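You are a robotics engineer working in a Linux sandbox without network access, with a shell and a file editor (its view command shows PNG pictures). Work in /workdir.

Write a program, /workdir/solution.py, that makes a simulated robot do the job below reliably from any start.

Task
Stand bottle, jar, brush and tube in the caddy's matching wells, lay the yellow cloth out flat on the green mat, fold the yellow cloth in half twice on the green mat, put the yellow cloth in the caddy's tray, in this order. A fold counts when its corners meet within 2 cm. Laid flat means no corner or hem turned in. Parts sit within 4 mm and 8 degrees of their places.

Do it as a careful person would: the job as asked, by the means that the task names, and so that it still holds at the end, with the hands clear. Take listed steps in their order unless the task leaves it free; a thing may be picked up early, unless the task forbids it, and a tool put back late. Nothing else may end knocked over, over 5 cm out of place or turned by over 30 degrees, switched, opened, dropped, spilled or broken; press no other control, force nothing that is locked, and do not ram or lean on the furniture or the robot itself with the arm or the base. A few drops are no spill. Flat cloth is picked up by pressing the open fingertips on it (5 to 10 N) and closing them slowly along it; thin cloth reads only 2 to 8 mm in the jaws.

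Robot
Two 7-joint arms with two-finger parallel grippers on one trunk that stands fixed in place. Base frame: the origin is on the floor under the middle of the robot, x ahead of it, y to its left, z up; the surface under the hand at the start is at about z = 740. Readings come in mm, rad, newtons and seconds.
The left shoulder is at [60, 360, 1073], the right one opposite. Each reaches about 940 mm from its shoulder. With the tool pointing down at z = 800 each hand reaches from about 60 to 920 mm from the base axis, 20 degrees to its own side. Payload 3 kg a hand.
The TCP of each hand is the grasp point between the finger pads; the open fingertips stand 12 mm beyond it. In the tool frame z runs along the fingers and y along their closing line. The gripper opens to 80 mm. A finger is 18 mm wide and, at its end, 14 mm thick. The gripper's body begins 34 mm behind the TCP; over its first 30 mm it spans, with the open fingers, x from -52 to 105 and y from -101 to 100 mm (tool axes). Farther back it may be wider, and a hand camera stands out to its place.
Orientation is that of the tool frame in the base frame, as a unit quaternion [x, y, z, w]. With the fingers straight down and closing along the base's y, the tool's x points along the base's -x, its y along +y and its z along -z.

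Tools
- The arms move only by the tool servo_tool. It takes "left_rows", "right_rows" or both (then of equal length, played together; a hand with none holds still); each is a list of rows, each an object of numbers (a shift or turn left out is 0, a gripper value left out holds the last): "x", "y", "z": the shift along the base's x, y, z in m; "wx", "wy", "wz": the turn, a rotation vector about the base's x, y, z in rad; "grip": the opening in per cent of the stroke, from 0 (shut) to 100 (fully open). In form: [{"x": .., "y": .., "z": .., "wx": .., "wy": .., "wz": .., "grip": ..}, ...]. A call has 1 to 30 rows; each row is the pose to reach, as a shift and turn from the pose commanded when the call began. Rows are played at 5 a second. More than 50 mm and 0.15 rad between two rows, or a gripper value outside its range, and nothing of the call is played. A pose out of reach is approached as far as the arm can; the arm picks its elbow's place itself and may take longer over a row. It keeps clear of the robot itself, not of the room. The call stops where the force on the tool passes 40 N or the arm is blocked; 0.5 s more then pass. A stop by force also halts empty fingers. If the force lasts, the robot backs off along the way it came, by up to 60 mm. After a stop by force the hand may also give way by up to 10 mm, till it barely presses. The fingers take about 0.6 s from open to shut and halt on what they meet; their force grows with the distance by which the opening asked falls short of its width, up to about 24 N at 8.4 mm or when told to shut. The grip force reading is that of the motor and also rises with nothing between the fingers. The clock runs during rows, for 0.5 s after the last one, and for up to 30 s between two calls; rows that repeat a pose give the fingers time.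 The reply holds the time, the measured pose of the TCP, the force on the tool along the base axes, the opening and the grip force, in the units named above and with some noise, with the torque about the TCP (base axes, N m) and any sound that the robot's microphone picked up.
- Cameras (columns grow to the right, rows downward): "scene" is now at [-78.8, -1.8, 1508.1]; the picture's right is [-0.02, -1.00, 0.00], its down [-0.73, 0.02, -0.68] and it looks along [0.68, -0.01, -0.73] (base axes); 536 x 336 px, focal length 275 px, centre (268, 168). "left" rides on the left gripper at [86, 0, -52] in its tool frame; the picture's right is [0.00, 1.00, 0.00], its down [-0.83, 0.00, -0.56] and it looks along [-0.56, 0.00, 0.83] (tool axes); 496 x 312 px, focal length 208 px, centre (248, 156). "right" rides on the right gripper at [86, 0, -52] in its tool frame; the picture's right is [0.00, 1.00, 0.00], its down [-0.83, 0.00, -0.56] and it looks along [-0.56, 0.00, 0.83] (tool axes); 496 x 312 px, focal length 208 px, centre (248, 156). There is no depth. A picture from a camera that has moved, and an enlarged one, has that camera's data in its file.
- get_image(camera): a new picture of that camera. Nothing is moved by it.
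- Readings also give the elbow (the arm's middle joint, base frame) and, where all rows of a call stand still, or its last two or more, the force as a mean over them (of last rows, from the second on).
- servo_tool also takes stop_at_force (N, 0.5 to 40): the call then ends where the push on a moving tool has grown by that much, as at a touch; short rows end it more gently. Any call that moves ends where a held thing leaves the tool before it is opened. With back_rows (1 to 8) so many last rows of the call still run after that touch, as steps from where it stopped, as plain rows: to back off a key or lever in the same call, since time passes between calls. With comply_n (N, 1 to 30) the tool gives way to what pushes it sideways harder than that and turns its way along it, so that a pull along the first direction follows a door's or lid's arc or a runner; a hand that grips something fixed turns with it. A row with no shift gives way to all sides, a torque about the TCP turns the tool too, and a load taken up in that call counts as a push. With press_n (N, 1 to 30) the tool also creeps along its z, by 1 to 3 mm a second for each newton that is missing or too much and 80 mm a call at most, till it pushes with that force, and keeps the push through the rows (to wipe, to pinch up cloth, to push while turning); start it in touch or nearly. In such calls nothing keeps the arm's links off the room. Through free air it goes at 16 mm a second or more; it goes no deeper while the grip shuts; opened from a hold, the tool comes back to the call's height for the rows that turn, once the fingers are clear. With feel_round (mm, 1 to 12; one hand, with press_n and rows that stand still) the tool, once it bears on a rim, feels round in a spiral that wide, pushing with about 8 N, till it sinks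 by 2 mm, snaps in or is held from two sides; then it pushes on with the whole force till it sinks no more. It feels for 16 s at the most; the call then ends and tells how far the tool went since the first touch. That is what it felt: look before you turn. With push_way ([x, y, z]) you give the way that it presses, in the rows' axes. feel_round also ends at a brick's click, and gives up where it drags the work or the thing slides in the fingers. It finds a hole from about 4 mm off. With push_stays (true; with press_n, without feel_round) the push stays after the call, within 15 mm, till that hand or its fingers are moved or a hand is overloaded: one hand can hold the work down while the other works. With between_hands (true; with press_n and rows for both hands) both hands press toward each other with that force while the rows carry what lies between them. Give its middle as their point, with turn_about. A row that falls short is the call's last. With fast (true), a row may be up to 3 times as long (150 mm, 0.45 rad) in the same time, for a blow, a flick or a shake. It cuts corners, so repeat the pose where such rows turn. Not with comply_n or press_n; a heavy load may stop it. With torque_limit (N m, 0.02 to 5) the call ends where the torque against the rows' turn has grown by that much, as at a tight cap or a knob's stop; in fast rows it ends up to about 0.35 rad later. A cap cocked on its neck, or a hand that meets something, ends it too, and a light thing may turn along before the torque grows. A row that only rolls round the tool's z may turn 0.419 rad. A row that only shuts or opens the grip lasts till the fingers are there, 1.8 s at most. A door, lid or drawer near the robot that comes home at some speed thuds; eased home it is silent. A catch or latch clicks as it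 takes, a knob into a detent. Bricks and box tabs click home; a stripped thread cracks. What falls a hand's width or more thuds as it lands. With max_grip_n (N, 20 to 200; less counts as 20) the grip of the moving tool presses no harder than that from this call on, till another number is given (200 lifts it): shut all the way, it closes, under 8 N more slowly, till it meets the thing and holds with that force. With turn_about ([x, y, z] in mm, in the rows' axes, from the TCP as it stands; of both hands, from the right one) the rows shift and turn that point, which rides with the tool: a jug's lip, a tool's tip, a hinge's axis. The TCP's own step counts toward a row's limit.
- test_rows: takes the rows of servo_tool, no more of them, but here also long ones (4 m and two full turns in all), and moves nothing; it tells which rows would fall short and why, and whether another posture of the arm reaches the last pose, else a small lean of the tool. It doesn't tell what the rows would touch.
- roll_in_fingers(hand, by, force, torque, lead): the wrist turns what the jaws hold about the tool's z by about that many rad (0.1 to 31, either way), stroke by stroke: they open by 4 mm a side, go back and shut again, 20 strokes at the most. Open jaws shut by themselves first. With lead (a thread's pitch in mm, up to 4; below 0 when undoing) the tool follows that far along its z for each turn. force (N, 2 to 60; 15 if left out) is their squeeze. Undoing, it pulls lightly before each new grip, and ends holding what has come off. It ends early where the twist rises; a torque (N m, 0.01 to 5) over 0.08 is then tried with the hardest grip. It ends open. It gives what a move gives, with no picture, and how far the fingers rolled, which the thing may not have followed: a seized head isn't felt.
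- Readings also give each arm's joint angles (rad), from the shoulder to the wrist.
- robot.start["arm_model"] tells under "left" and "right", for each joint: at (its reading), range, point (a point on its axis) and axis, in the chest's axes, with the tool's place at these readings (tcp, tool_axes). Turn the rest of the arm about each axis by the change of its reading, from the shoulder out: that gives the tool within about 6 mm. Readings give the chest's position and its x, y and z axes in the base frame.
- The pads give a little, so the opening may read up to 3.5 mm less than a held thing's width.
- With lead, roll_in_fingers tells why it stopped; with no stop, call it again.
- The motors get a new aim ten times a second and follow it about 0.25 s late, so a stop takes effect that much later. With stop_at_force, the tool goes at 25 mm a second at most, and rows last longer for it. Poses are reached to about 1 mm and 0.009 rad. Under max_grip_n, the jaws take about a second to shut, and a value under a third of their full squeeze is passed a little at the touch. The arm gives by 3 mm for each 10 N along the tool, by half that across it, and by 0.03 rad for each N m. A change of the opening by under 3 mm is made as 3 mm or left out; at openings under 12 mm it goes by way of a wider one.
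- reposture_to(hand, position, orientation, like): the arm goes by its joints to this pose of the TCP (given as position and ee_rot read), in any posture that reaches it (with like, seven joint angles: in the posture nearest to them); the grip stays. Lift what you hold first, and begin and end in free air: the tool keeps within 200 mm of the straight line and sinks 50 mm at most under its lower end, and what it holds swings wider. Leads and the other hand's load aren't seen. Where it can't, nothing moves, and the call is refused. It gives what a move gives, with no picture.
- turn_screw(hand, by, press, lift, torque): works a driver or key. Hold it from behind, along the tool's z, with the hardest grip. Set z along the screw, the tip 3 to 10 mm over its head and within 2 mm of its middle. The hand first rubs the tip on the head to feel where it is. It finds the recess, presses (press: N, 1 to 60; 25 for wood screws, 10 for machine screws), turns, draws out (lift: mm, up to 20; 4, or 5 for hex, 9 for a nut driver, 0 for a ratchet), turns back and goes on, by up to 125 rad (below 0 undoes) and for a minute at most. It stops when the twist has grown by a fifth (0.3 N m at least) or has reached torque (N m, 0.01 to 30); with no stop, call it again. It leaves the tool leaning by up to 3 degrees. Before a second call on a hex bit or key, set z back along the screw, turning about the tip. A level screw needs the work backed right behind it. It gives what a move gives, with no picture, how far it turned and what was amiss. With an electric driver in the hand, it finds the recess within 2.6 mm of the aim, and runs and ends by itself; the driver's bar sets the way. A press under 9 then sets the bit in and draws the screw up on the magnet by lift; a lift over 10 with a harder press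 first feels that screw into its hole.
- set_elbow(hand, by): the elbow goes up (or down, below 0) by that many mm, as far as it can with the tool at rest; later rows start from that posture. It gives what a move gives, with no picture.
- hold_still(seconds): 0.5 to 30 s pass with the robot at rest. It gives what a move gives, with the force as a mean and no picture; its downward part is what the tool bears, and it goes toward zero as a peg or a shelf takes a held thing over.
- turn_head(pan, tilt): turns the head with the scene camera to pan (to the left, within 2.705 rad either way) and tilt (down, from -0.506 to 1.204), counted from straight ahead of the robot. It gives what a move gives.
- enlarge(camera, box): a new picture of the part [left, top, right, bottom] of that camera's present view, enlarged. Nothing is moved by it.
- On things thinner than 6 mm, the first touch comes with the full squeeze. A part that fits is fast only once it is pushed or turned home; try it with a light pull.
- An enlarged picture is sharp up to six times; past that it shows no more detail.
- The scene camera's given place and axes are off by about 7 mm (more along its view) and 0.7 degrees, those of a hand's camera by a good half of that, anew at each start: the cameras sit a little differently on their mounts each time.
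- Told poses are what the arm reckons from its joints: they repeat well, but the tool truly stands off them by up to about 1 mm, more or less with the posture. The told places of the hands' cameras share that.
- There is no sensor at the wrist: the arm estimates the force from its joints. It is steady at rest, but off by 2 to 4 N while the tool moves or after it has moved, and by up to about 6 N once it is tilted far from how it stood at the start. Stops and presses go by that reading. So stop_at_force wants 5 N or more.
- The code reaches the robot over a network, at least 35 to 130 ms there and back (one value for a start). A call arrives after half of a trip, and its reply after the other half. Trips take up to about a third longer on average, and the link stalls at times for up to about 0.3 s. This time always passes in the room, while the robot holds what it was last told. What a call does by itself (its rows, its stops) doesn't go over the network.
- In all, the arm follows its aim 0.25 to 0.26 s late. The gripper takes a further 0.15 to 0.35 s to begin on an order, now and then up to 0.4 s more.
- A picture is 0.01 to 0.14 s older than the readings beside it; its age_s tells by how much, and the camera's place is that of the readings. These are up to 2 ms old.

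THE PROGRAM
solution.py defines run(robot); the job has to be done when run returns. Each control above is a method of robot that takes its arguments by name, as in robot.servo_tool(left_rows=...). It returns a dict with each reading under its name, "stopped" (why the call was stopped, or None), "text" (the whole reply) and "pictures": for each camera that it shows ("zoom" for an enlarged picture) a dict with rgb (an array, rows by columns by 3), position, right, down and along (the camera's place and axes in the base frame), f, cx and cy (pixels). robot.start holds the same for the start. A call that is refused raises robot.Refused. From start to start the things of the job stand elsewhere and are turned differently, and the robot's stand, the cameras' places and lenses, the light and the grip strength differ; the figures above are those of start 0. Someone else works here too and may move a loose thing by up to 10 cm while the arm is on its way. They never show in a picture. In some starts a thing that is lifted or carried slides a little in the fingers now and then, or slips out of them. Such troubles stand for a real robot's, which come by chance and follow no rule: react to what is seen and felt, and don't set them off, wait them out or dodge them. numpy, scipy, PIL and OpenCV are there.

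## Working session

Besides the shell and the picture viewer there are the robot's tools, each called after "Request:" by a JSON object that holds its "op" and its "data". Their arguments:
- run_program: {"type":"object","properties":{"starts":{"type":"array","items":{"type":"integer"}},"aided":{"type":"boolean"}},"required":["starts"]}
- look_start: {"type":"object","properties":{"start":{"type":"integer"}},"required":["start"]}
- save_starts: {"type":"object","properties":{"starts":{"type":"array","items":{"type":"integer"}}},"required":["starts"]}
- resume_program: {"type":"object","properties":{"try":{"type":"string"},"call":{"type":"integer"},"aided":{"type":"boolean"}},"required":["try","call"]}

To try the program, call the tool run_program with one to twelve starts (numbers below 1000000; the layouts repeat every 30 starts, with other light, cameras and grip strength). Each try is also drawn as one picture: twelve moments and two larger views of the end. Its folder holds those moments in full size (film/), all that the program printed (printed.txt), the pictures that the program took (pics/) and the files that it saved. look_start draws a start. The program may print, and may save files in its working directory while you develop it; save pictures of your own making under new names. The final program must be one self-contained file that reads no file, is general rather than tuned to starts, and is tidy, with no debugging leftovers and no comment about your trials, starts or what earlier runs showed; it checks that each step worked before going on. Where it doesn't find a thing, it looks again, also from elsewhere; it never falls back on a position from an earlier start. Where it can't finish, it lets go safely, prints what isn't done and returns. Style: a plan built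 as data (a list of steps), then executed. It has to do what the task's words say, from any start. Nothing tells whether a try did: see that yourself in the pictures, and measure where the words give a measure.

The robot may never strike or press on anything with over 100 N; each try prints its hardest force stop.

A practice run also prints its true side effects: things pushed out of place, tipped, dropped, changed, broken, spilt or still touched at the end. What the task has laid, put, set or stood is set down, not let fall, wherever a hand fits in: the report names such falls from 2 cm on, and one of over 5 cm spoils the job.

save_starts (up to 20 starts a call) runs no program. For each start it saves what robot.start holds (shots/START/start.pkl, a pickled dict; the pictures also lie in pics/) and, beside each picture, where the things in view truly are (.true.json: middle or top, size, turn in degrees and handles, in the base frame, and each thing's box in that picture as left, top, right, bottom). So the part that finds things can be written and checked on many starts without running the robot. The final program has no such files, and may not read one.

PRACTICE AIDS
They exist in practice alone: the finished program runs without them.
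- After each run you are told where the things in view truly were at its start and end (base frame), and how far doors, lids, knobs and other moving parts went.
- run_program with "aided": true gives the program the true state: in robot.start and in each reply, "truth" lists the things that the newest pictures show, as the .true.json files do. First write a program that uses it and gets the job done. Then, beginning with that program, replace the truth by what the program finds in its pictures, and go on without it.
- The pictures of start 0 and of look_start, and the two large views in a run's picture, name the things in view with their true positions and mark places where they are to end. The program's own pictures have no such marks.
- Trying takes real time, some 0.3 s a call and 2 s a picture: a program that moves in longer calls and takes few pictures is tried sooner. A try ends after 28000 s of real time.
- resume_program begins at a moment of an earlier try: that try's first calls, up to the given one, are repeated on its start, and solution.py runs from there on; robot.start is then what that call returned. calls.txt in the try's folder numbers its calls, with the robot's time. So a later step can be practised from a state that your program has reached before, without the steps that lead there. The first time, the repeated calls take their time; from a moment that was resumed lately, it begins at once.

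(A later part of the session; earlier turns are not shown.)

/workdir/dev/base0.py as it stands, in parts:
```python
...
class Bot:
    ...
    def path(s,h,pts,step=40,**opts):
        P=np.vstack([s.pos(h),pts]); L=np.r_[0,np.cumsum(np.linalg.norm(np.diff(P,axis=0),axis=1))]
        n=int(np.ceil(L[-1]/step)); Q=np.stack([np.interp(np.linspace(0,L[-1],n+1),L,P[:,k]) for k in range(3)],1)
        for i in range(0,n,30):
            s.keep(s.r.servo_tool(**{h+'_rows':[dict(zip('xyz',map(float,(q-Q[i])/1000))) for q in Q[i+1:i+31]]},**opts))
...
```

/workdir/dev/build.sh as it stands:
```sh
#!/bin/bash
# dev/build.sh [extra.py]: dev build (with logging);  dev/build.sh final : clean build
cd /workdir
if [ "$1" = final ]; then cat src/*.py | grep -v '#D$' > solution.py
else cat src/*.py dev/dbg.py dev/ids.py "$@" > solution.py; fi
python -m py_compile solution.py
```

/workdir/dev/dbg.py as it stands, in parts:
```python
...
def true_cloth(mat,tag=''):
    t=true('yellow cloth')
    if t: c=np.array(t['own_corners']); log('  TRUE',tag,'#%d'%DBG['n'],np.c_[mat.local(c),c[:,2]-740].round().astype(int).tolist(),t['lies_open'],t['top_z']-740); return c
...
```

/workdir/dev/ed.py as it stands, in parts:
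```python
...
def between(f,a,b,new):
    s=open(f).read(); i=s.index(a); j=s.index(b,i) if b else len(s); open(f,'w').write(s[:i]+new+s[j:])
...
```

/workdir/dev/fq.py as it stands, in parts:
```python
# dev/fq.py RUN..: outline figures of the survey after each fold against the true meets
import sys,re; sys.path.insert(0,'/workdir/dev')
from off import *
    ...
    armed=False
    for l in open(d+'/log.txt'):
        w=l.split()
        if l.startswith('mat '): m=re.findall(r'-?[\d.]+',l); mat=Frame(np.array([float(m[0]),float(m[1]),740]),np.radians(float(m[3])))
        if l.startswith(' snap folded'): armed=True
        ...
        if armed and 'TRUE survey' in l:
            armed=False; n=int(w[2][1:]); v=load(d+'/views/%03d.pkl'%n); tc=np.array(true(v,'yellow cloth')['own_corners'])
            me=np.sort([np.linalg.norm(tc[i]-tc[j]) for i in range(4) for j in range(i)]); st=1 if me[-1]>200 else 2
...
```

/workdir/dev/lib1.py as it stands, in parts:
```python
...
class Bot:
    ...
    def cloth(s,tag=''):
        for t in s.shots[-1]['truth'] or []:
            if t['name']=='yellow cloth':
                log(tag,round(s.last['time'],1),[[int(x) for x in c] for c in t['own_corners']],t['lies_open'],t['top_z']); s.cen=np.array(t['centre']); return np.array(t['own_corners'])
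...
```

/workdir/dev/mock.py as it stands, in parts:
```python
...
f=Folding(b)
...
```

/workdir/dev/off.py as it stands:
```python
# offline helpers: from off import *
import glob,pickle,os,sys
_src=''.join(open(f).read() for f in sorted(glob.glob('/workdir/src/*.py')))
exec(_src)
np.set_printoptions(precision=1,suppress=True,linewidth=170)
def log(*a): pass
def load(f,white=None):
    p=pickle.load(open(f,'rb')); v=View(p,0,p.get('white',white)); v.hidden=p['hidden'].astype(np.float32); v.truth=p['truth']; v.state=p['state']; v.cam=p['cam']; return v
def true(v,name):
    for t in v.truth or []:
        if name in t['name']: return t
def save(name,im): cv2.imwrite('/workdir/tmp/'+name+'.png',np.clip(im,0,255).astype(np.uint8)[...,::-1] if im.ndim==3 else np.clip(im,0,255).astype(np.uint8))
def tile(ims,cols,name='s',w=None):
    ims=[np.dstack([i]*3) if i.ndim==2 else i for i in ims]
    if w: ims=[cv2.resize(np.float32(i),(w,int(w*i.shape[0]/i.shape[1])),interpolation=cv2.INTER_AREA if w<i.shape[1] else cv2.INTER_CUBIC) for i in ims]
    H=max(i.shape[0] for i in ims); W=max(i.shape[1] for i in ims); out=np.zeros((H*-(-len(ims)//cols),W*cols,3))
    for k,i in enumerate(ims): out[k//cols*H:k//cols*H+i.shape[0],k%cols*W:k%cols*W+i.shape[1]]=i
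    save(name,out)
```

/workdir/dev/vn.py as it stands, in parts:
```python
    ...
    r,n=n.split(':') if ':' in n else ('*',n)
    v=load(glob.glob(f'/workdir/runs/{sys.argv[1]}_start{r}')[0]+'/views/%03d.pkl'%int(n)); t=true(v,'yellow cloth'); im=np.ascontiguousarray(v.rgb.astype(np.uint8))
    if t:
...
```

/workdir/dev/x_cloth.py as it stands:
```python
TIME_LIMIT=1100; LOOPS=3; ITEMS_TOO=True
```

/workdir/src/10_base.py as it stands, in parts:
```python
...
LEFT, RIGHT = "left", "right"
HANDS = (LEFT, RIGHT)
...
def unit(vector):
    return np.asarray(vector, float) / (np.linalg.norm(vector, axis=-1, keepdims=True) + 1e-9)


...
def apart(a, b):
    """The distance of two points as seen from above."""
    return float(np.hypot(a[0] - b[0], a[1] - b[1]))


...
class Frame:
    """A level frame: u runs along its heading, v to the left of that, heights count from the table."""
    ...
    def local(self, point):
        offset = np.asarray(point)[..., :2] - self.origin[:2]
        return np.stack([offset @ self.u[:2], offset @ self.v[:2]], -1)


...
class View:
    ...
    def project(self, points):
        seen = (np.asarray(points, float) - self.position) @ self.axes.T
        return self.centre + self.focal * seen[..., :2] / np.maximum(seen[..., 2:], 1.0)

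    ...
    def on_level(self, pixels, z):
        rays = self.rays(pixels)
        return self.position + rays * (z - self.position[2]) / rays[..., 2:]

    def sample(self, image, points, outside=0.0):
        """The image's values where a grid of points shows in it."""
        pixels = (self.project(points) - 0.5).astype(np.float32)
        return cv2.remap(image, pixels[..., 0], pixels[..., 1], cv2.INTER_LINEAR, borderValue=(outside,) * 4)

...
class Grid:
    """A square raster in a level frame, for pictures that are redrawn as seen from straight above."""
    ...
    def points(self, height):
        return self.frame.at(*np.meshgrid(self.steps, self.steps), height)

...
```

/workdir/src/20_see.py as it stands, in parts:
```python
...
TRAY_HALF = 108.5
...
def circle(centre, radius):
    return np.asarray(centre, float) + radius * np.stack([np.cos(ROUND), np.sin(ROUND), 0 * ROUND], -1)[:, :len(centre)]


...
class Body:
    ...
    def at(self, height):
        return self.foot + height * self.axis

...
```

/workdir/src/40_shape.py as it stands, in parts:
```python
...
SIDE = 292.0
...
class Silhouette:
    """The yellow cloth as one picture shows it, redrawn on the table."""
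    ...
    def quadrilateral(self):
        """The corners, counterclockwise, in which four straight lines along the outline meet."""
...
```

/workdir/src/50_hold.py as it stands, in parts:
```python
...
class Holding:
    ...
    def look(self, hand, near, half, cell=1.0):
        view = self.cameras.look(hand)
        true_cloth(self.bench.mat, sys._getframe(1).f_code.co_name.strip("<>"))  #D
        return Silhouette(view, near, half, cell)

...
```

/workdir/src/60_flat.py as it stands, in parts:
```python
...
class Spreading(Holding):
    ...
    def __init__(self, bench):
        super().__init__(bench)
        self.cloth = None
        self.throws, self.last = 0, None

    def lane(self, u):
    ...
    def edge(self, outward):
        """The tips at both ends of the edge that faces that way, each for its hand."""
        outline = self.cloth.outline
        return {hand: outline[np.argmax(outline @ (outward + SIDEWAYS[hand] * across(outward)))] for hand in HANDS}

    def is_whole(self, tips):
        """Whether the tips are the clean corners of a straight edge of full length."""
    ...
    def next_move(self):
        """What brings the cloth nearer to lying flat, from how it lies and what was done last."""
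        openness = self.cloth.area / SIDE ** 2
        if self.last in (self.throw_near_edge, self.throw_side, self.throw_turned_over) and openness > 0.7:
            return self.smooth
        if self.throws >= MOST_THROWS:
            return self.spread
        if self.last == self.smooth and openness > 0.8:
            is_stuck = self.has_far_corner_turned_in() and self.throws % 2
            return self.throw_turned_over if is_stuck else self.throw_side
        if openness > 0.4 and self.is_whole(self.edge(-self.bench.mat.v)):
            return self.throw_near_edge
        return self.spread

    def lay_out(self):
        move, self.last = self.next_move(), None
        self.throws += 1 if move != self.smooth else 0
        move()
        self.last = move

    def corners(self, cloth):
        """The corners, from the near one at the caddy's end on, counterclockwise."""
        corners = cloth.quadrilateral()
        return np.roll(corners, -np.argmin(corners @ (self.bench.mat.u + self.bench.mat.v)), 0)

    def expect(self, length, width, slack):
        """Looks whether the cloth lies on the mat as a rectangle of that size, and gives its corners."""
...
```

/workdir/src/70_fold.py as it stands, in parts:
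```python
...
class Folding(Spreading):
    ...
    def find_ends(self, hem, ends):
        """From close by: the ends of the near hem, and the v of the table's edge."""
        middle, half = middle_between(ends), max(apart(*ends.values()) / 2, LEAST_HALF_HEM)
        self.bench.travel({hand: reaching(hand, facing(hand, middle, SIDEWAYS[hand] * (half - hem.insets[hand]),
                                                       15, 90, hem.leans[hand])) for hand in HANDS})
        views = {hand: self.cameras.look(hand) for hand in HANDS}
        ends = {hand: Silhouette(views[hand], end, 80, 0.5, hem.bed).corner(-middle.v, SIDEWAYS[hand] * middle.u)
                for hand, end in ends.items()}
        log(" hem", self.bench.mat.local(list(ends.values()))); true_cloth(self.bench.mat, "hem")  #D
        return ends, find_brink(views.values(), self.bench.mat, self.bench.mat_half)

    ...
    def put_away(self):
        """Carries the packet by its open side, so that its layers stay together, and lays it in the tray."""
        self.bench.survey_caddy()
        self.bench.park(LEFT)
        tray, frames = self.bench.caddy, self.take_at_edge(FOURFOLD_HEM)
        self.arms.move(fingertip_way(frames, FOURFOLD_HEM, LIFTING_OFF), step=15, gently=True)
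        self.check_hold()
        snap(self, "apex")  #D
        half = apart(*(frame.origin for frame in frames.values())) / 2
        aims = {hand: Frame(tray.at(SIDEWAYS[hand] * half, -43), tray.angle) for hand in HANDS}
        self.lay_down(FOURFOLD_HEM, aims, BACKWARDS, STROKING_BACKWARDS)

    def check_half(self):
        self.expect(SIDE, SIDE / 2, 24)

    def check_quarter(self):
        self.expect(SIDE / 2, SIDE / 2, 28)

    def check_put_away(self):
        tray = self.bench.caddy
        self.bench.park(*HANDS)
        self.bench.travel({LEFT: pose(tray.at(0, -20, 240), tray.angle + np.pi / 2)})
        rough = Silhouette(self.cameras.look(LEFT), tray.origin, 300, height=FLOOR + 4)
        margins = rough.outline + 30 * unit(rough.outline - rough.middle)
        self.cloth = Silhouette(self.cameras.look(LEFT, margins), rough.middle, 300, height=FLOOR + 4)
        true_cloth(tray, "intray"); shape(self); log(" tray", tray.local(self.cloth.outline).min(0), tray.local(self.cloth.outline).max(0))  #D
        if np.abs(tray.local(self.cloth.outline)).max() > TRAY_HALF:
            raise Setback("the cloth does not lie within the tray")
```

```bash
cd /workdir && cat > dev/cc.py <<'E'
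# dev/cc.py RUN start:n ... : rectified crops of the four corners of a survey
import sys,re; sys.path.insert(0,'/workdir/dev')
from off import *
ims=[]
for a in sys.argv[2:]:
    r,n=a.split(':'); d=f'/workdir/runs/{sys.argv[1]}_start{r}'
    for l in open(d+'/log.txt'):
        if l.startswith('mat '): m=re.findall(r'-?[\d.]+',l); mat=Frame(np.array([float(m[0]),float(m[1]),740]),np.radians(float(m[3])))
    v=load(d+'/views/%03d.pkl'%int(n)); tc=np.array(true(v,'yellow cloth')['own_corners'])
    s=Silhouette(v,mat.at(-150,0),300,1,2); q=s.quadrilateral(); q=np.roll(q,-np.argmin(q@(mat.u+mat.v)),0)
    for k,c in enumerate(q):
        g=Grid(Frame(c+18*unit(q.mean(0)-c),mat.angle+k*np.pi/2),32,.33); im=np.ascontiguousarray(v.sample(v.rgb,g.points(2))[::-1]); im=np.clip(im*190/np.percentile(im[...,0],90),0,255)
        t=tc[np.argmin(np.linalg.norm(tc-c,axis=1))]; p=(g.frame.local(v.on_level(v.project(t),742))+32)/.33
        cv2.circle(im,(int(p[0]),len(im)-int(p[1])),2,(255,0,0),-1); cv2.putText(im,f"{a} {'abcd'[k]} {apart(t,c):.0f} z{t[2]-740:.0f}",(2,14),0,.45,(255,0,255),1); ims.append(im)
tile(ims,8)
E
python dev/cc.py 054 3:90 14:49 14:135 6:153 0:97 20:61 24:160 1:60 1:130 17:129 2:124 8:51
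```

```text
(no output)
```

View /workdir/tmp/s.png

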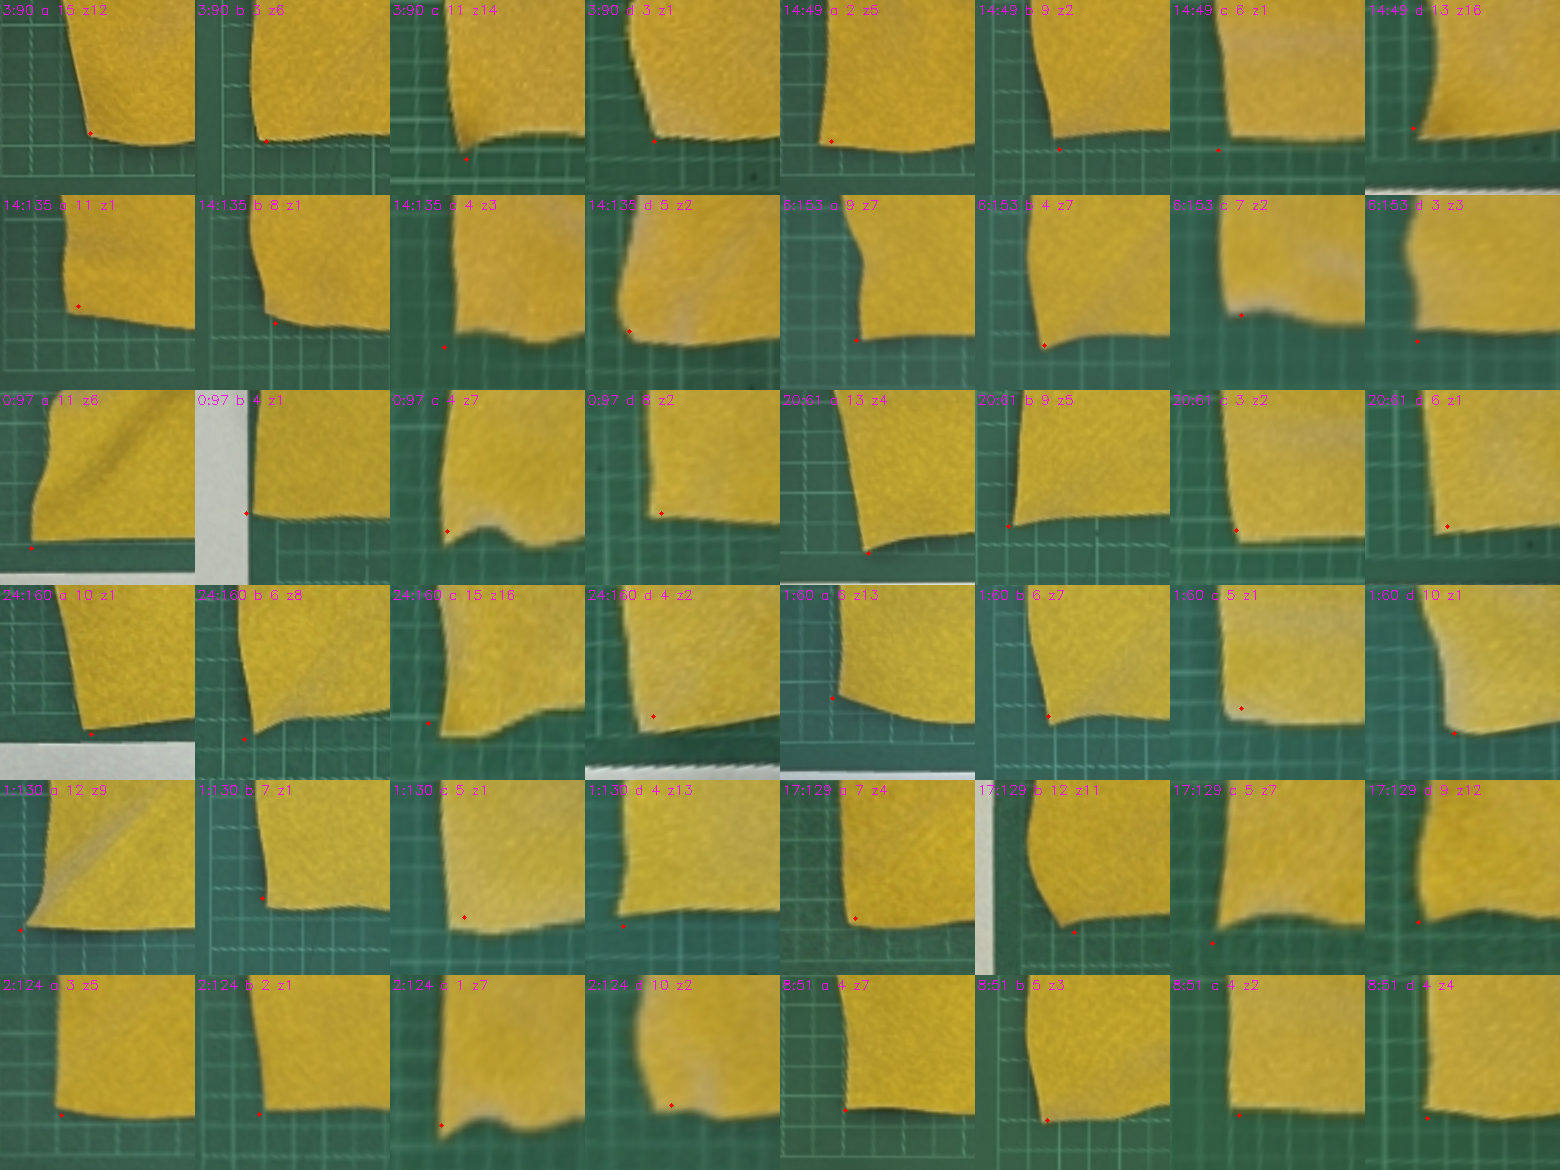

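```bash
cd /workdir && for s in 2 6 8 11 17 20 24; do echo "== $s"; grep -B4 "tip of the cloth lies out" runs/054_start$s/log.txt | grep -E "^ tip|SETBACK" | cut -c1-150 | sed -e 's/lay the cloth out flat : a tip of the cloth lies out of reach//' -e "s/\['lay_out.*//" | paste -s -d' '; done; echo; for s in 0 2 20 11; do echo "== $s"; grep -B6 -E "SETBACK.*lay the.*(fell short|stopped in)" runs/054_start$s/log.txt | cut -c1-250; done
```

```text
== 2
 tip [-124.0, 53.3] 64 238 SETBACK 470.5  
== 6
 tip [-198.4, 10.1] 167 161  tip [-199.7, 11.6] 166 159 SETBACK 713.5  
== 8
 tip [-294.0, -10.3] 159 198 SETBACK 682.2    tip [-267.4, 108.2] 159 82 SETBACK 872.3  
== 11
 tip [-116.8, 50.3] 67 233 SETBACK 833.0    tip [-89.2, 14.1] 70 190 SETBACK 881.8    tip [-75.8, 4.2] 60 177 SETBACK 928.9  
== 17
 tip [-287.2, 29.2] 161 160 SETBACK 877.3  
== 20
 tip [-156.6, 104.4] 169 85 SETBACK 630.7  
== 24
 tip [-299.3, -50.5] 177 238 SETBACK 718.1  

== 0
 pinch left 1038.6 [-224.9, -145.3] 40.0 lean 0.33 z 16.4 w 2.6 21.4 OK
 pinch right 1038.6 [-32.0, -121.0] 40.0 lean 0.12 z 15.3 w 3.2 22.3 OK
STOP 1043.1 stopped in row 4 (right hand): the force on the tool changed by as much as was asked; the 
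 stretch 1043.1 187.96
  TRUE preflick #170 [[-228, -78, 315], [-196, -66, 26], [24, -59, 73], [-29, -76, 267]] 0.15 315.0
TEXT 1048.8 right hand out of reach, approached as far as the arm can: row 1 (row 1: the arm would meet the other arm; short by 45.0 mm and 0.0 rad)
SETBACK 1048.8 lay the cloth out flat : an arm fell short of its aim ['lay_out', 'throw_near_edge', 'throw_flat']
--
 tip [-118.4, -120.9] 103 97
  TRUE take_tip #178 [[-42, -109, 14], [-83, -111, 4], [-159, -103, 1], [1, -162, 1]] 0.2 128.0
 tip [-121.3, -120.8] 102 99
  TRUE pinched #179 [[-32, -111, 16], [-64, -112, 4], [-161, -104, 1], [4, -162, 1]] 0.19 128.0
 pinch left 1134.4 [-121.3, -120.8] 40 lean 0.33 z 17.2 w 3.2 23.2 OK
TEXT 1136.2 left hand out of reach, approached as far as the arm can: row 5 (row 5: the arm would meet the other arm; short by 35.0 mm and 0.07 rad)
SETBACK 1136.2 lay the cloth out flat : an arm fell short of its aim ['lay_out', 'spread', 'find_an_edge']
== 2
 pinch left 408.1 [-222.3, -179.7] 40.0 lean 0.24 z 16.1 w 2.0 41.6 OK
 pinch right 408.1 [-23.5, -143.8] 40.0 lean 0.12 z 16.3 w 3.2 41.8 OK
STOP 412.9 stopped in row 4 (right hand): the force on the tool changed by as much as was asked; the 
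 stretch 412.9 200.39
  TRUE preflick #63 [[-235, -86, 295], [-252, -60, 33], [-117, -49, 56], [-30, -78, 280]] 0.11 305.0
TEXT 419.1 left hand out of reach, approached as far as the arm can: row 1 (row 1: the arm would meet the other arm; short by 64.0 mm and 0.0 rad)
SETBACK 419.1 lay the cloth out flat : an arm fell short of its aim ['lay_out', 'throw_turned_over', 'throw_near_edge']
== 20
 tip [-128.3, -107.2] 121 113
  TRUE take_tip #119 [[-155, -111, 2], [-140, -137, 1], [-36, -103, 106], [-44, -108, 116]] 0.24 134.0
 tip [-131.1, -111.4] 127 113
  TRUE pinched #120 [[-147, -106, 14], [-136, -133, 7], [-36, -103, 106], [-44, -108, 116]] 0.23 134.0
 pinch left 687.5 [-131.1, -111.4] 40 lean 0.24 z 15.1 w 2.0 33.3 OK
TEXT 689.0 left hand out of reach, approached as far as the arm can: row 4 (row 4: the arm would meet the other arm; short by 23.0 mm and 0.07 rad)
SETBACK 689.0 lay the cloth out flat : an arm fell short of its aim ['lay_out', 'spread', 'find_an_edge']
== 11
 tip [-183.6, -45.3] -168 216
  TRUE take_tip #101 [[51, -78, 24], [-198, -48, 1], [-245, 202, 24], [-218, -16, 3]] 0.48 60.0
 tip [-185.0, -44.3] -169 215
  TRUE pinched #102 [[41, -83, 24], [-200, -67, 2], [-242, 204, 22], [-222, -15, 2]] 0.48 60.0
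 pinch right 687.5 [-185.0, -44.3] 40 lean 0.0 z 14.2 w 1.8 35.0 OK
STOP 691.7 stopped in row 18 (right hand): the held thing left the tool; the commanded pose is now th
SETBACK 691.7 lay the cloth out flat : stopped in row 18 (right hand): the held thing left the tool; the comm ['lay_out', 'spread', 'trail_side']
```

```bash
cd /workdir
python - <<'E'
import sys; sys.path.insert(0,'/workdir/dev'); from ed import *
sub(F,"        self.throws, self.last = 0, None\n","        self.throws, self.last, self.failed = 0, None, None\n")
sub(F,"if openness > 0.4 and self.is_whole(self.edge(-self.bench.mat.v)):","if openness > 0.4 and self.failed != self.throw_near_edge and self.is_whole(self.edge(-self.bench.mat.v)):")
between(F,"    def lay_out(self):","    def corners(self",'''    def lay_out(self):
        move = self.next_move()
        self.throws += 1 if move != self.smooth else 0
        self.last, self.failed = None, move
        move()
        self.last, self.failed = move, None

''')
sub(G,"half, -43), tray.angle)","half, -40), tray.angle)")
sub(G,"        self.expect(SIDE, SIDE / 2, 24)\n","        self.expect(SIDE, SIDE / 2, 24)\n        close_ups(self, RIGHT, 2, 3)  #D\n")
sub(G,"        self.expect(SIDE / 2, SIDE / 2, 28)\n","        self.expect(SIDE / 2, SIDE / 2, 28)\n        close_ups(self, RIGHT, 1, 2)  #D\n")
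sub(G,"        if np.abs(tray.local(self.cloth.outline)).max() > TRAY_HALF:","        close_ups(self, LEFT, 1)  #D\n        if np.abs(tray.local(self.cloth.outline)).max() > TRAY_HALF:")
sub(G,'''        log(" hem", self''','''        for hand in HANDS: self.cameras.look(hand, circle(ends[hand], 40)); true_cloth(self.bench.mat, "sideview")  #D
        log(" hem", self''')
E
grep -n "def lay_out" -A10 src/60_flat.py
cat >> dev/dbg.py <<'E'
def close_ups(f,hand,*ks):
    with suppress(Setback):
        for k in ks:
            c=f.corners(f.cloth)[k]; f.cameras.look(hand,circle(c,40)); true_cloth(f.bench.mat,'closeup')
E
echo "TIME_LIMIT=1250; LOOPS=3; ITEMS_TOO=True" > dev/x_cloth.py; dev/build.sh dev/x_cloth.py; python dev/mock.py | tail -8; cat dev/ids.py | cut -c1-300
```

```text
219:    def lay_out(self):
220-        move = self.next_move()
221-        self.throws += 1 if move != self.smooth else 0
222-        self.last, self.failed = None, move
223-        move()
224-        self.last, self.failed = move, None
225-
226-    def corners(self, cloth):
227-        """The corners, from the near one at the caddy's end on, counterclockwise."""
228-        corners = cloth.quadrilateral()
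229-        return np.roll(corners, -np.argmin(corners @ (self.bench.mat.u + self.bench.mat.v)), 0)
fold1 39
  ! ['<module>', 'fold', 'take_at_edge', 'slide', 'move'] gap 34 room 3 []
  ! ['<module>', 'fold', 'take_at_edge', 'slide', 'shift', 'move'] gap 34 room 3 []
fold2 99
  ! ['<module>', 'put_away', 'take_at_edge', 'slide', 'move'] gap 36 room 3 []
  ! ['<module>', 'put_away', 'take_at_edge', 'slide', 'shift', 'move'] gap 36 room 3 []
  ! ['<module>', 'put_away', 'lay_down', 'shift', 'move'] gap 50 room 5 []
tray 159
START_IDS={0: [585.0, 352.9, 978.2], 1: [481.4, 411.8, 1045.0], 2: [598.9, 338.4, 1065.6], 3: [446.6, 369.8, 985.5], 4: [490.5, 294.4, 1006.5], 5: [586.3, 349.4, 1040.2], 6: [480.7, 376.1, 1026.0], 7: [480.0, 356.9, 1032.9], 8: [535.5, 429.5, 1051.9], 9: [604.3, 323.3, 1044.1], 10: [500.8, 327.9, 98
def start_id(robot):
    return min(START_IDS,key=lambda k:np.linalg.norm(np.array(START_IDS[k])-robot.start['left_position']))
```

Request:
{"op": "run_program", "data": {"starts": [34,35,38,39,40,42,43,45,46,48,54,57], "aided": true}}

```text
start 34: the program ran to its end; ended at 1298 s after 802 calls; force stops 0; side effects: none; picture: runs/057_start34/film.png
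truly, at the start (base frame, mm): alcohol bottle middle [477.0, 152.0, 788.0], turned -45.0 degrees; flux jar middle [481.0, 7.0, 765.0], turned -45.0 degrees; dusting brush middle [407.0, 74.0, 783.0], turned -45.0 degrees; swab tube middle [548.0, 81.0, 778.0], turned -45.0 degrees; yellow cloth middle [819.0, -204.0, 758.0], its own corners [[892.0, -138.0, 741.0], [866.0, -225.0, 741.0], [788.0, -258.0, 744.0], [729.0, -131.0, 741.0]], 21% lying open; caddy's tray top [481.0, 78.0, 744.0], turned -45.0 degrees; cleaning caddy middle [506.0, 103.0, 751.0], turned -45.0 degrees
truly, at the end (base frame, mm): alcohol bottle middle [523.0, 240.0, 788.0], turned -45.0 degrees; flux jar middle [568.0, 195.0, 765.0], turned -45.0 degrees; dusting brush middle [611.0, 152.0, 783.0], turned -45.0 degrees; swab tube middle [647.0, 117.0, 778.0], turned -44.0 degrees; yellow cloth middle [662.0, -152.0, 744.0], its own corners [[721.0, 49.0, 745.0], [529.0, -124.0, 745.0], [695.0, -365.0, 748.0], [571.0, -147.0, 742.0]], 52% lying open; green mat top [827.0, -191.0, 740.0], turned -45.0 degrees; caddy's tray top [480.0, 78.0, 744.0], turned -45.0 degrees; cleaning caddy middle [505.0, 103.0, 751.0], turned -45.0 degrees
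Not done: lay the cloth out flat on the mat

start 35: the program ran to its end; ended at 1283 s after 789 calls; force stops 0; side effects: none; picture: runs/057_start35/film.png
truly, at the start (base frame, mm): alcohol bottle middle [477.0, 152.0, 788.0], turned -45.0 degrees; flux jar middle [481.0, 7.0, 765.0], turned -45.0 degrees; dusting brush middle [407.0, 74.0, 783.0], turned -45.0 degrees; swab tube middle [548.0, 81.0, 778.0], turned -45.0 degrees; yellow cloth middle [819.0, -204.0, 758.0], its own corners [[892.0, -138.0, 741.0], [866.0, -225.0, 741.0], [788.0, -258.0, 744.0], [729.0, -131.0, 741.0]], 21% lying open; green mat top [827.0, -191.0, 740.0], turned -45.0 degrees; caddy's tray top [481.0, 78.0, 744.0], turned -45.0 degrees; cleaning caddy middle [506.0, 103.0, 751.0], turned -45.0 degrees
truly, at the end (base frame, mm): alcohol bottle middle [523.0, 240.0, 788.0], turned -45.0 degrees; flux jar middle [569.0, 193.0, 765.0], turned -45.0 degrees; dusting brush middle [612.0, 152.0, 783.0], turned -45.0 degrees; swab tube middle [648.0, 116.0, 778.0], turned -45.0 degrees; yellow cloth middle [774.0, -73.0, 749.0], its own corners [[731.0, -179.0, 746.0], [690.0, -123.0, 741.0], [831.0, 110.0, 753.0], [721.0, 32.0, 748.0]], 36% lying open; green mat top [827.0, -191.0, 740.0], turned -45.0 degrees; caddy's tray top [481.0, 78.0, 744.0], turned -45.0 degrees; cleaning caddy middle [506.0, 103.0, 751.0], turned -45.0 degrees
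Not done: lay the cloth out flat on the mat

start 38: the program ran to its end; ended at 1351 s after 976 calls; force stops 52, the hardest at 40 N; side effects: none; picture: runs/057_start38/film.png
truly, at the start (base frame, mm): alcohol bottle middle [442.0, 258.0, 788.0], turned -45.0 degrees; flux jar middle [445.0, 113.0, 765.0], turned -45.0 degrees; dusting brush middle [371.0, 180.0, 783.0], turned -45.0 degrees; swab tube middle [513.0, 187.0, 778.0], turned -45.0 degrees; yellow cloth middle [784.0, -98.0, 758.0], its own corners [[857.0, -32.0, 741.0], [831.0, -119.0, 741.0], [752.0, -152.0, 744.0], [694.0, -24.0, 741.0]], 21% lying open; green mat top [792.0, -85.0, 740.0], turned -45.0 degrees; caddy's tray top [445.0, 184.0, 744.0], turned -45.0 degrees; cleaning caddy middle [470.0, 209.0, 751.0], turned -45.0 degrees
truly, at the end (base frame, mm): flux jar middle [533.0, 302.0, 765.0], turned -45.0 degrees; dusting brush middle [578.0, 259.0, 783.0], turned -45.0 degrees; swab tube middle [612.0, 224.0, 778.0], turned -45.0 degrees; yellow cloth middle [435.0, 176.0, 751.0], its own corners [[422.0, 76.0, 745.0], [435.0, 81.0, 750.0], [449.0, 85.0, 755.0], [439.0, 86.0, 758.0]], 26% lying open; green mat top [792.0, -85.0, 740.0], turned -45.0 degrees; caddy's tray top [445.0, 184.0, 744.0], turned -45.0 degrees; cleaning caddy middle [470.0, 209.0, 751.0], turned -45.0 degrees
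Not done: lay the cloth out flat on the mat

start 39: the program ran to its end; ended at 1288 s after 829 calls; force stops 1, the hardest at 40 N; side effects: none; picture: runs/057_start39/film.png
truly, at the start (base frame, mm): alcohol bottle middle [477.0, 152.0, 788.0], turned -45.0 degrees; flux jar middle [481.0, 7.0, 765.0], turned -45.0 degrees; dusting brush middle [407.0, 74.0, 783.0], turned -45.0 degrees; swab tube middle [548.0, 81.0, 778.0], turned -45.0 degrees; yellow cloth middle [819.0, -204.0, 758.0], its own corners [[892.0, -138.0, 741.0], [866.0, -225.0, 741.0], [788.0, -258.0, 744.0], [729.0, -131.0, 741.0]], 21% lying open; green mat top [827.0, -191.0, 740.0], turned -45.0 degrees; caddy's tray top [481.0, 78.0, 744.0], turned -45.0 degrees; cleaning caddy middle [506.0, 103.0, 751.0], turned -45.0 degrees
truly, at the end (base frame, mm): alcohol bottle middle [524.0, 240.0, 788.0], turned -45.0 degrees; flux jar middle [568.0, 194.0, 765.0], turned -45.0 degrees; dusting brush middle [611.0, 151.0, 783.0], turned -45.0 degrees; swab tube middle [647.0, 116.0, 778.0], turned -45.0 degrees; yellow cloth middle [476.0, 73.0, 752.0], its own corners [[483.0, -21.0, 747.0], [477.0, -24.0, 748.0], [481.0, -15.0, 756.0], [483.0, -22.0, 751.0]], 24% lying open; green mat top [827.0, -191.0, 740.0], turned -45.0 degrees; caddy's tray top [480.0, 78.0, 744.0], turned -45.0 degrees; cleaning caddy middle [505.0, 102.0, 751.0], turned -45.0 degrees
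Not done: find the cloth

start 40: the program ran to its end; ended at 1332 s after 832 calls; force stops 1, the hardest at 40 N; side effects: none; picture: runs/057_start40/film.png
truly, at the start (base frame, mm): alcohol bottle middle [477.0, 152.0, 788.0], turned -45.0 degrees; flux jar middle [481.0, 7.0, 765.0], turned -45.0 degrees; dusting brush middle [407.0, 74.0, 783.0], turned -45.0 degrees; swab tube middle [548.0, 81.0, 778.0], turned -45.0 degrees; yellow cloth middle [819.0, -204.0, 758.0], its own corners [[892.0, -138.0, 741.0], [866.0, -225.0, 741.0], [788.0, -258.0, 744.0], [729.0, -131.0, 741.0]], 21% lying open; green mat top [827.0, -191.0, 740.0], turned -45.0 degrees; caddy's tray top [481.0, 78.0, 744.0], turned -45.0 degrees; cleaning caddy middle [506.0, 103.0, 751.0], turned -45.0 degrees
truly, at the end (base frame, mm): alcohol bottle middle [522.0, 239.0, 788.0], turned -45.0 degrees; flux jar middle [569.0, 192.0, 765.0], turned -53.0 degrees; dusting brush middle [611.0, 150.0, 783.0], turned -45.0 degrees; swab tube middle [647.0, 115.0, 778.0], turned -45.0 degrees; yellow cloth middle [474.0, 79.0, 750.0], its own corners [[481.0, -18.0, 748.0], [479.0, -16.0, 747.0], [475.0, -16.0, 747.0], [475.0, -14.0, 754.0]], 25% lying open; green mat top [827.0, -191.0, 740.0], turned -45.0 degrees; caddy's tray top [480.0, 77.0, 744.0], turned -45.0 degrees; cleaning caddy middle [504.0, 102.0, 751.0], turned -45.0 degrees
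Not done: leave all items in their wells

start 42: the program ran to its end; ended at 1264 s after 776 calls; force stops 0; side effects: none; picture: runs/057_start42/film.png
truly, at the start (base frame, mm): alcohol bottle middle [477.0, 152.0, 788.0], turned -45.0 degrees; flux jar middle [481.0, 7.0, 765.0], turned -45.0 degrees; dusting brush middle [407.0, 74.0, 783.0], turned -45.0 degrees; swab tube middle [548.0, 81.0, 778.0], turned -45.0 degrees; yellow cloth middle [819.0, -204.0, 758.0], its own corners [[892.0, -138.0, 741.0], [866.0, -225.0, 741.0], [788.0, -258.0, 744.0], [729.0, -131.0, 741.0]], 21% lying open; green mat top [827.0, -191.0, 740.0], turned -45.0 degrees; caddy's tray top [481.0, 78.0, 744.0], turned -45.0 degrees; cleaning caddy middle [506.0, 103.0, 751.0], turned -45.0 degrees
truly, at the end (base frame, mm): alcohol bottle middle [525.0, 240.0, 788.0], turned -41.0 degrees; flux jar middle [569.0, 194.0, 765.0], turned -45.0 degrees; dusting brush middle [612.0, 152.0, 783.0], turned -45.0 degrees; swab tube middle [647.0, 116.0, 778.0], turned -46.0 degrees; yellow cloth middle [694.0, -83.0, 742.0], its own corners [[889.0, -74.0, 747.0], [702.0, -283.0, 741.0], [500.0, -87.0, 743.0], [686.0, 113.0, 743.0]], 92% lying open; green mat top [827.0, -191.0, 740.0], turned -45.0 degrees; caddy's tray top [481.0, 78.0, 744.0], turned -45.0 degrees; cleaning caddy middle [506.0, 103.0, 751.0], turned -45.0 degrees
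Not done: lay the cloth out flat on the mat

start 43: the program ran to its end; ended at 737 s after 341 calls; force stops 1, the hardest at 42 N; side effects: none; picture: runs/057_start43/film.png
truly, at the start (base frame, mm): alcohol bottle middle [442.0, 187.0, 788.0], turned -45.0 degrees; flux jar middle [445.0, 42.0, 765.0], turned -45.0 degrees; dusting brush middle [371.0, 110.0, 783.0], turned -45.0 degrees; swab tube middle [513.0, 117.0, 778.0], turned -45.0 degrees; yellow cloth middle [784.0, -168.0, 758.0], its own corners [[857.0, -103.0, 741.0], [831.0, -190.0, 741.0], [752.0, -223.0, 744.0], [694.0, -95.0, 741.0]], 21% lying open; green mat top [792.0, -156.0, 740.0], turned -45.0 degrees; caddy's tray top [445.0, 113.0, 744.0], turned -45.0 degrees; cleaning caddy middle [470.0, 138.0, 751.0], turned -45.0 degrees
truly, at the end (base frame, mm): alcohol bottle middle [881.0, 455.0, 757.0], turned -62.0 degrees; flux jar middle [586.0, 190.0, 765.0], turned -55.0 degrees; dusting brush middle [525.0, 269.0, 783.0], turned -55.0 degrees; swab tube middle [666.0, 251.0, 778.0], turned -55.0 degrees; yellow cloth middle [784.0, -168.0, 758.0], its own corners [[857.0, -103.0, 741.0], [831.0, -190.0, 741.0], [752.0, -223.0, 744.0], [694.0, -95.0, 741.0]], 21% lying open; green mat top [792.0, -156.0, 740.0], turned -45.0 degrees; caddy's tray top [599.0, 260.0, 744.0], turned -55.0 degrees; cleaning caddy middle [628.0, 280.0, 751.0], turned -55.0 degrees
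Not done: stand the bottle in its well

start 45: the program ran to its end; ended at 1260 s after 764 calls; force stops 0; side effects: none; picture: runs/057_start45/film.png
truly, at the start (base frame, mm): alcohol bottle middle [442.0, 187.0, 788.0], turned -45.0 degrees; flux jar middle [445.0, 42.0, 765.0], turned -45.0 degrees; dusting brush middle [371.0, 110.0, 783.0], turned -45.0 degrees; swab tube middle [513.0, 117.0, 778.0], turned -45.0 degrees; yellow cloth middle [784.0, -168.0, 758.0], its own corners [[857.0, -103.0, 741.0], [831.0, -190.0, 741.0], [752.0, -223.0, 744.0], [694.0, -95.0, 741.0]], 21% lying open; green mat top [792.0, -156.0, 740.0], turned -45.0 degrees; caddy's tray top [445.0, 113.0, 744.0], turned -45.0 degrees; cleaning caddy middle [470.0, 138.0, 751.0], turned -45.0 degrees
truly, at the end (base frame, mm): alcohol bottle middle [489.0, 276.0, 788.0], turned -44.0 degrees; flux jar middle [533.0, 230.0, 765.0], turned -45.0 degrees; dusting brush middle [577.0, 188.0, 783.0], turned -45.0 degrees; swab tube middle [612.0, 152.0, 778.0], turned -45.0 degrees; yellow cloth middle [659.0, -93.0, 746.0], its own corners [[759.0, -274.0, 745.0], [540.0, -119.0, 741.0], [720.0, 58.0, 754.0], [567.0, -109.0, 745.0]], 49% lying open; green mat top [792.0, -156.0, 740.0], turned -45.0 degrees; caddy's tray top [445.0, 113.0, 744.0], turned -45.0 degrees; cleaning caddy middle [470.0, 138.0, 751.0], turned -45.0 degrees
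Not done: lay the cloth out flat on the mat

start 46: the program ran to its end; ended at 1270 s after 762 calls; force stops 0; side effects: none; picture: runs/057_start46/film.png
truly, at the start (base frame, mm): alcohol bottle middle [477.0, 152.0, 788.0], turned -45.0 degrees; flux jar middle [481.0, 7.0, 765.0], turned -45.0 degrees; dusting brush middle [407.0, 74.0, 783.0], turned -45.0 degrees; swab tube middle [548.0, 81.0, 778.0], turned -45.0 degrees; yellow cloth middle [819.0, -204.0, 758.0], its own corners [[892.0, -138.0, 741.0], [866.0, -225.0, 741.0], [788.0, -258.0, 744.0], [729.0, -131.0, 741.0]], 21% lying open; green mat top [827.0, -191.0, 740.0], turned -45.0 degrees; caddy's tray top [481.0, 78.0, 744.0], turned -45.0 degrees; cleaning caddy middle [506.0, 103.0, 751.0], turned -45.0 degrees
truly, at the end (base frame, mm): alcohol bottle middle [523.0, 239.0, 788.0], turned -45.0 degrees; flux jar middle [570.0, 194.0, 765.0], turned -45.0 degrees; dusting brush middle [612.0, 151.0, 783.0], turned -45.0 degrees; swab tube middle [648.0, 116.0, 778.0], turned -45.0 degrees; yellow cloth middle [728.0, -112.0, 742.0], its own corners [[724.0, -318.0, 741.0], [545.0, -103.0, 741.0], [734.0, 91.0, 751.0], [927.0, -119.0, 753.0]], 98% lying open; green mat top [827.0, -191.0, 740.0], turned -45.0 degrees; caddy's tray top [481.0, 78.0, 744.0], turned -45.0 degrees; cleaning caddy middle [506.0, 103.0, 751.0], turned -45.0 degrees
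Not done: lay the cloth out flat on the mat

start 48: the program ran to its end; ended at 1267 s after 827 calls; force stops 0; side effects: none; picture: runs/057_start48/film.png
truly, at the start (base frame, mm): alcohol bottle middle [407.0, 223.0, 788.0], turned -45.0 degrees; flux jar middle [410.0, 78.0, 765.0], turned -45.0 degrees; dusting brush middle [336.0, 145.0, 783.0], turned -45.0 degrees; swab tube middle [477.0, 152.0, 778.0], turned -45.0 degrees; yellow cloth middle [749.0, -133.0, 758.0], its own corners [[822.0, -68.0, 741.0], [795.0, -154.0, 741.0], [717.0, -187.0, 744.0], [659.0, -60.0, 741.0]], 21% lying open; green mat top [757.0, -120.0, 740.0], turned -45.0 degrees; caddy's tray top [410.0, 148.0, 744.0], turned -45.0 degrees; cleaning caddy middle [435.0, 173.0, 751.0], turned -45.0 degrees
truly, at the end (base frame, mm): alcohol bottle middle [453.0, 310.0, 788.0], turned -45.0 degrees; flux jar middle [499.0, 264.0, 765.0], turned -45.0 degrees; dusting brush middle [541.0, 223.0, 783.0], turned -45.0 degrees; swab tube middle [577.0, 187.0, 778.0], turned -45.0 degrees; yellow cloth middle [409.0, 155.0, 753.0], its own corners [[413.0, 67.0, 751.0], [409.0, 54.0, 745.0], [404.0, 56.0, 751.0], [440.0, 212.0, 745.0]], 25% lying open; green mat top [757.0, -120.0, 740.0], turned -45.0 degrees; caddy's tray top [410.0, 149.0, 744.0], turned -45.0 degrees; cleaning caddy middle [435.0, 173.0, 751.0], turned -45.0 degrees
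Not done: find the cloth

start 54: the program ran to its end; ended at 1294 s after 843 calls; force stops 0; side effects: none; picture: runs/057_start54/film.png
truly, at the start (base frame, mm): alcohol bottle middle [407.0, 223.0, 788.0], turned -45.0 degrees; flux jar middle [410.0, 78.0, 765.0], turned -45.0 degrees; dusting brush middle [336.0, 145.0, 783.0], turned -45.0 degrees; swab tube middle [477.0, 152.0, 778.0], turned -45.0 degrees; yellow cloth middle [749.0, -133.0, 758.0], its own corners [[822.0, -68.0, 741.0], [795.0, -154.0, 741.0], [717.0, -187.0, 744.0], [659.0, -60.0, 741.0]], 21% lying open; green mat top [757.0, -120.0, 740.0], turned -45.0 degrees; caddy's tray top [410.0, 148.0, 744.0], turned -45.0 degrees; cleaning caddy middle [435.0, 173.0, 751.0], turned -45.0 degrees
truly, at the end (base frame, mm): flux jar middle [499.0, 265.0, 765.0], turned -45.0 degrees; dusting brush middle [542.0, 222.0, 783.0], turned -45.0 degrees; swab tube middle [578.0, 187.0, 778.0], turned -45.0 degrees; yellow cloth middle [394.0, 141.0, 751.0], its own corners [[393.0, 48.0, 754.0], [401.0, 54.0, 747.0], [401.0, 48.0, 752.0], [397.0, 50.0, 756.0]], 25% lying open; green mat top [757.0, -120.0, 740.0], turned -45.0 degrees; caddy's tray top [410.0, 149.0, 744.0], turned -45.0 degrees; cleaning caddy middle [435.0, 173.0, 751.0], turned -45.0 degrees
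Not done: lay the cloth out flat on the mat

start 57: the program ran to its end; ended at 1287 s after 777 calls; force stops 0; side effects: none; picture: runs/057_start57/film.png
truly, at the start (base frame, mm): alcohol bottle middle [477.0, 223.0, 788.0], turned -45.0 degrees; flux jar middle [481.0, 78.0, 765.0], turned -45.0 degrees; dusting brush middle [407.0, 145.0, 783.0], turned -45.0 degrees; swab tube middle [548.0, 152.0, 778.0], turned -45.0 degrees; yellow cloth middle [819.0, -133.0, 758.0], its own corners [[892.0, -68.0, 741.0], [866.0, -154.0, 741.0], [788.0, -187.0, 744.0], [729.0, -60.0, 741.0]], 21% lying open; green mat top [827.0, -120.0, 740.0], turned -45.0 degrees; caddy's tray top [481.0, 148.0, 744.0], turned -45.0 degrees; cleaning caddy middle [506.0, 173.0, 751.0], turned -45.0 degrees
truly, at the end (base frame, mm): alcohol bottle middle [523.0, 311.0, 788.0], turned -45.0 degrees; flux jar middle [569.0, 264.0, 765.0], turned -45.0 degrees; dusting brush middle [612.0, 223.0, 783.0], turned -45.0 degrees; swab tube middle [647.0, 188.0, 778.0], turned -62.0 degrees; yellow cloth middle [727.0, -38.0, 743.0], its own corners [[730.0, -238.0, 757.0], [528.0, -35.0, 741.0], [731.0, 169.0, 743.0], [925.0, -41.0, 748.0]], 95% lying open; green mat top [827.0, -120.0, 740.0], turned -45.0 degrees; caddy's tray top [481.0, 149.0, 744.0], turned -45.0 degrees; cleaning caddy middle [505.0, 174.0, 751.0], turned -45.0 degrees
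Not done: fold the cloth in half
```

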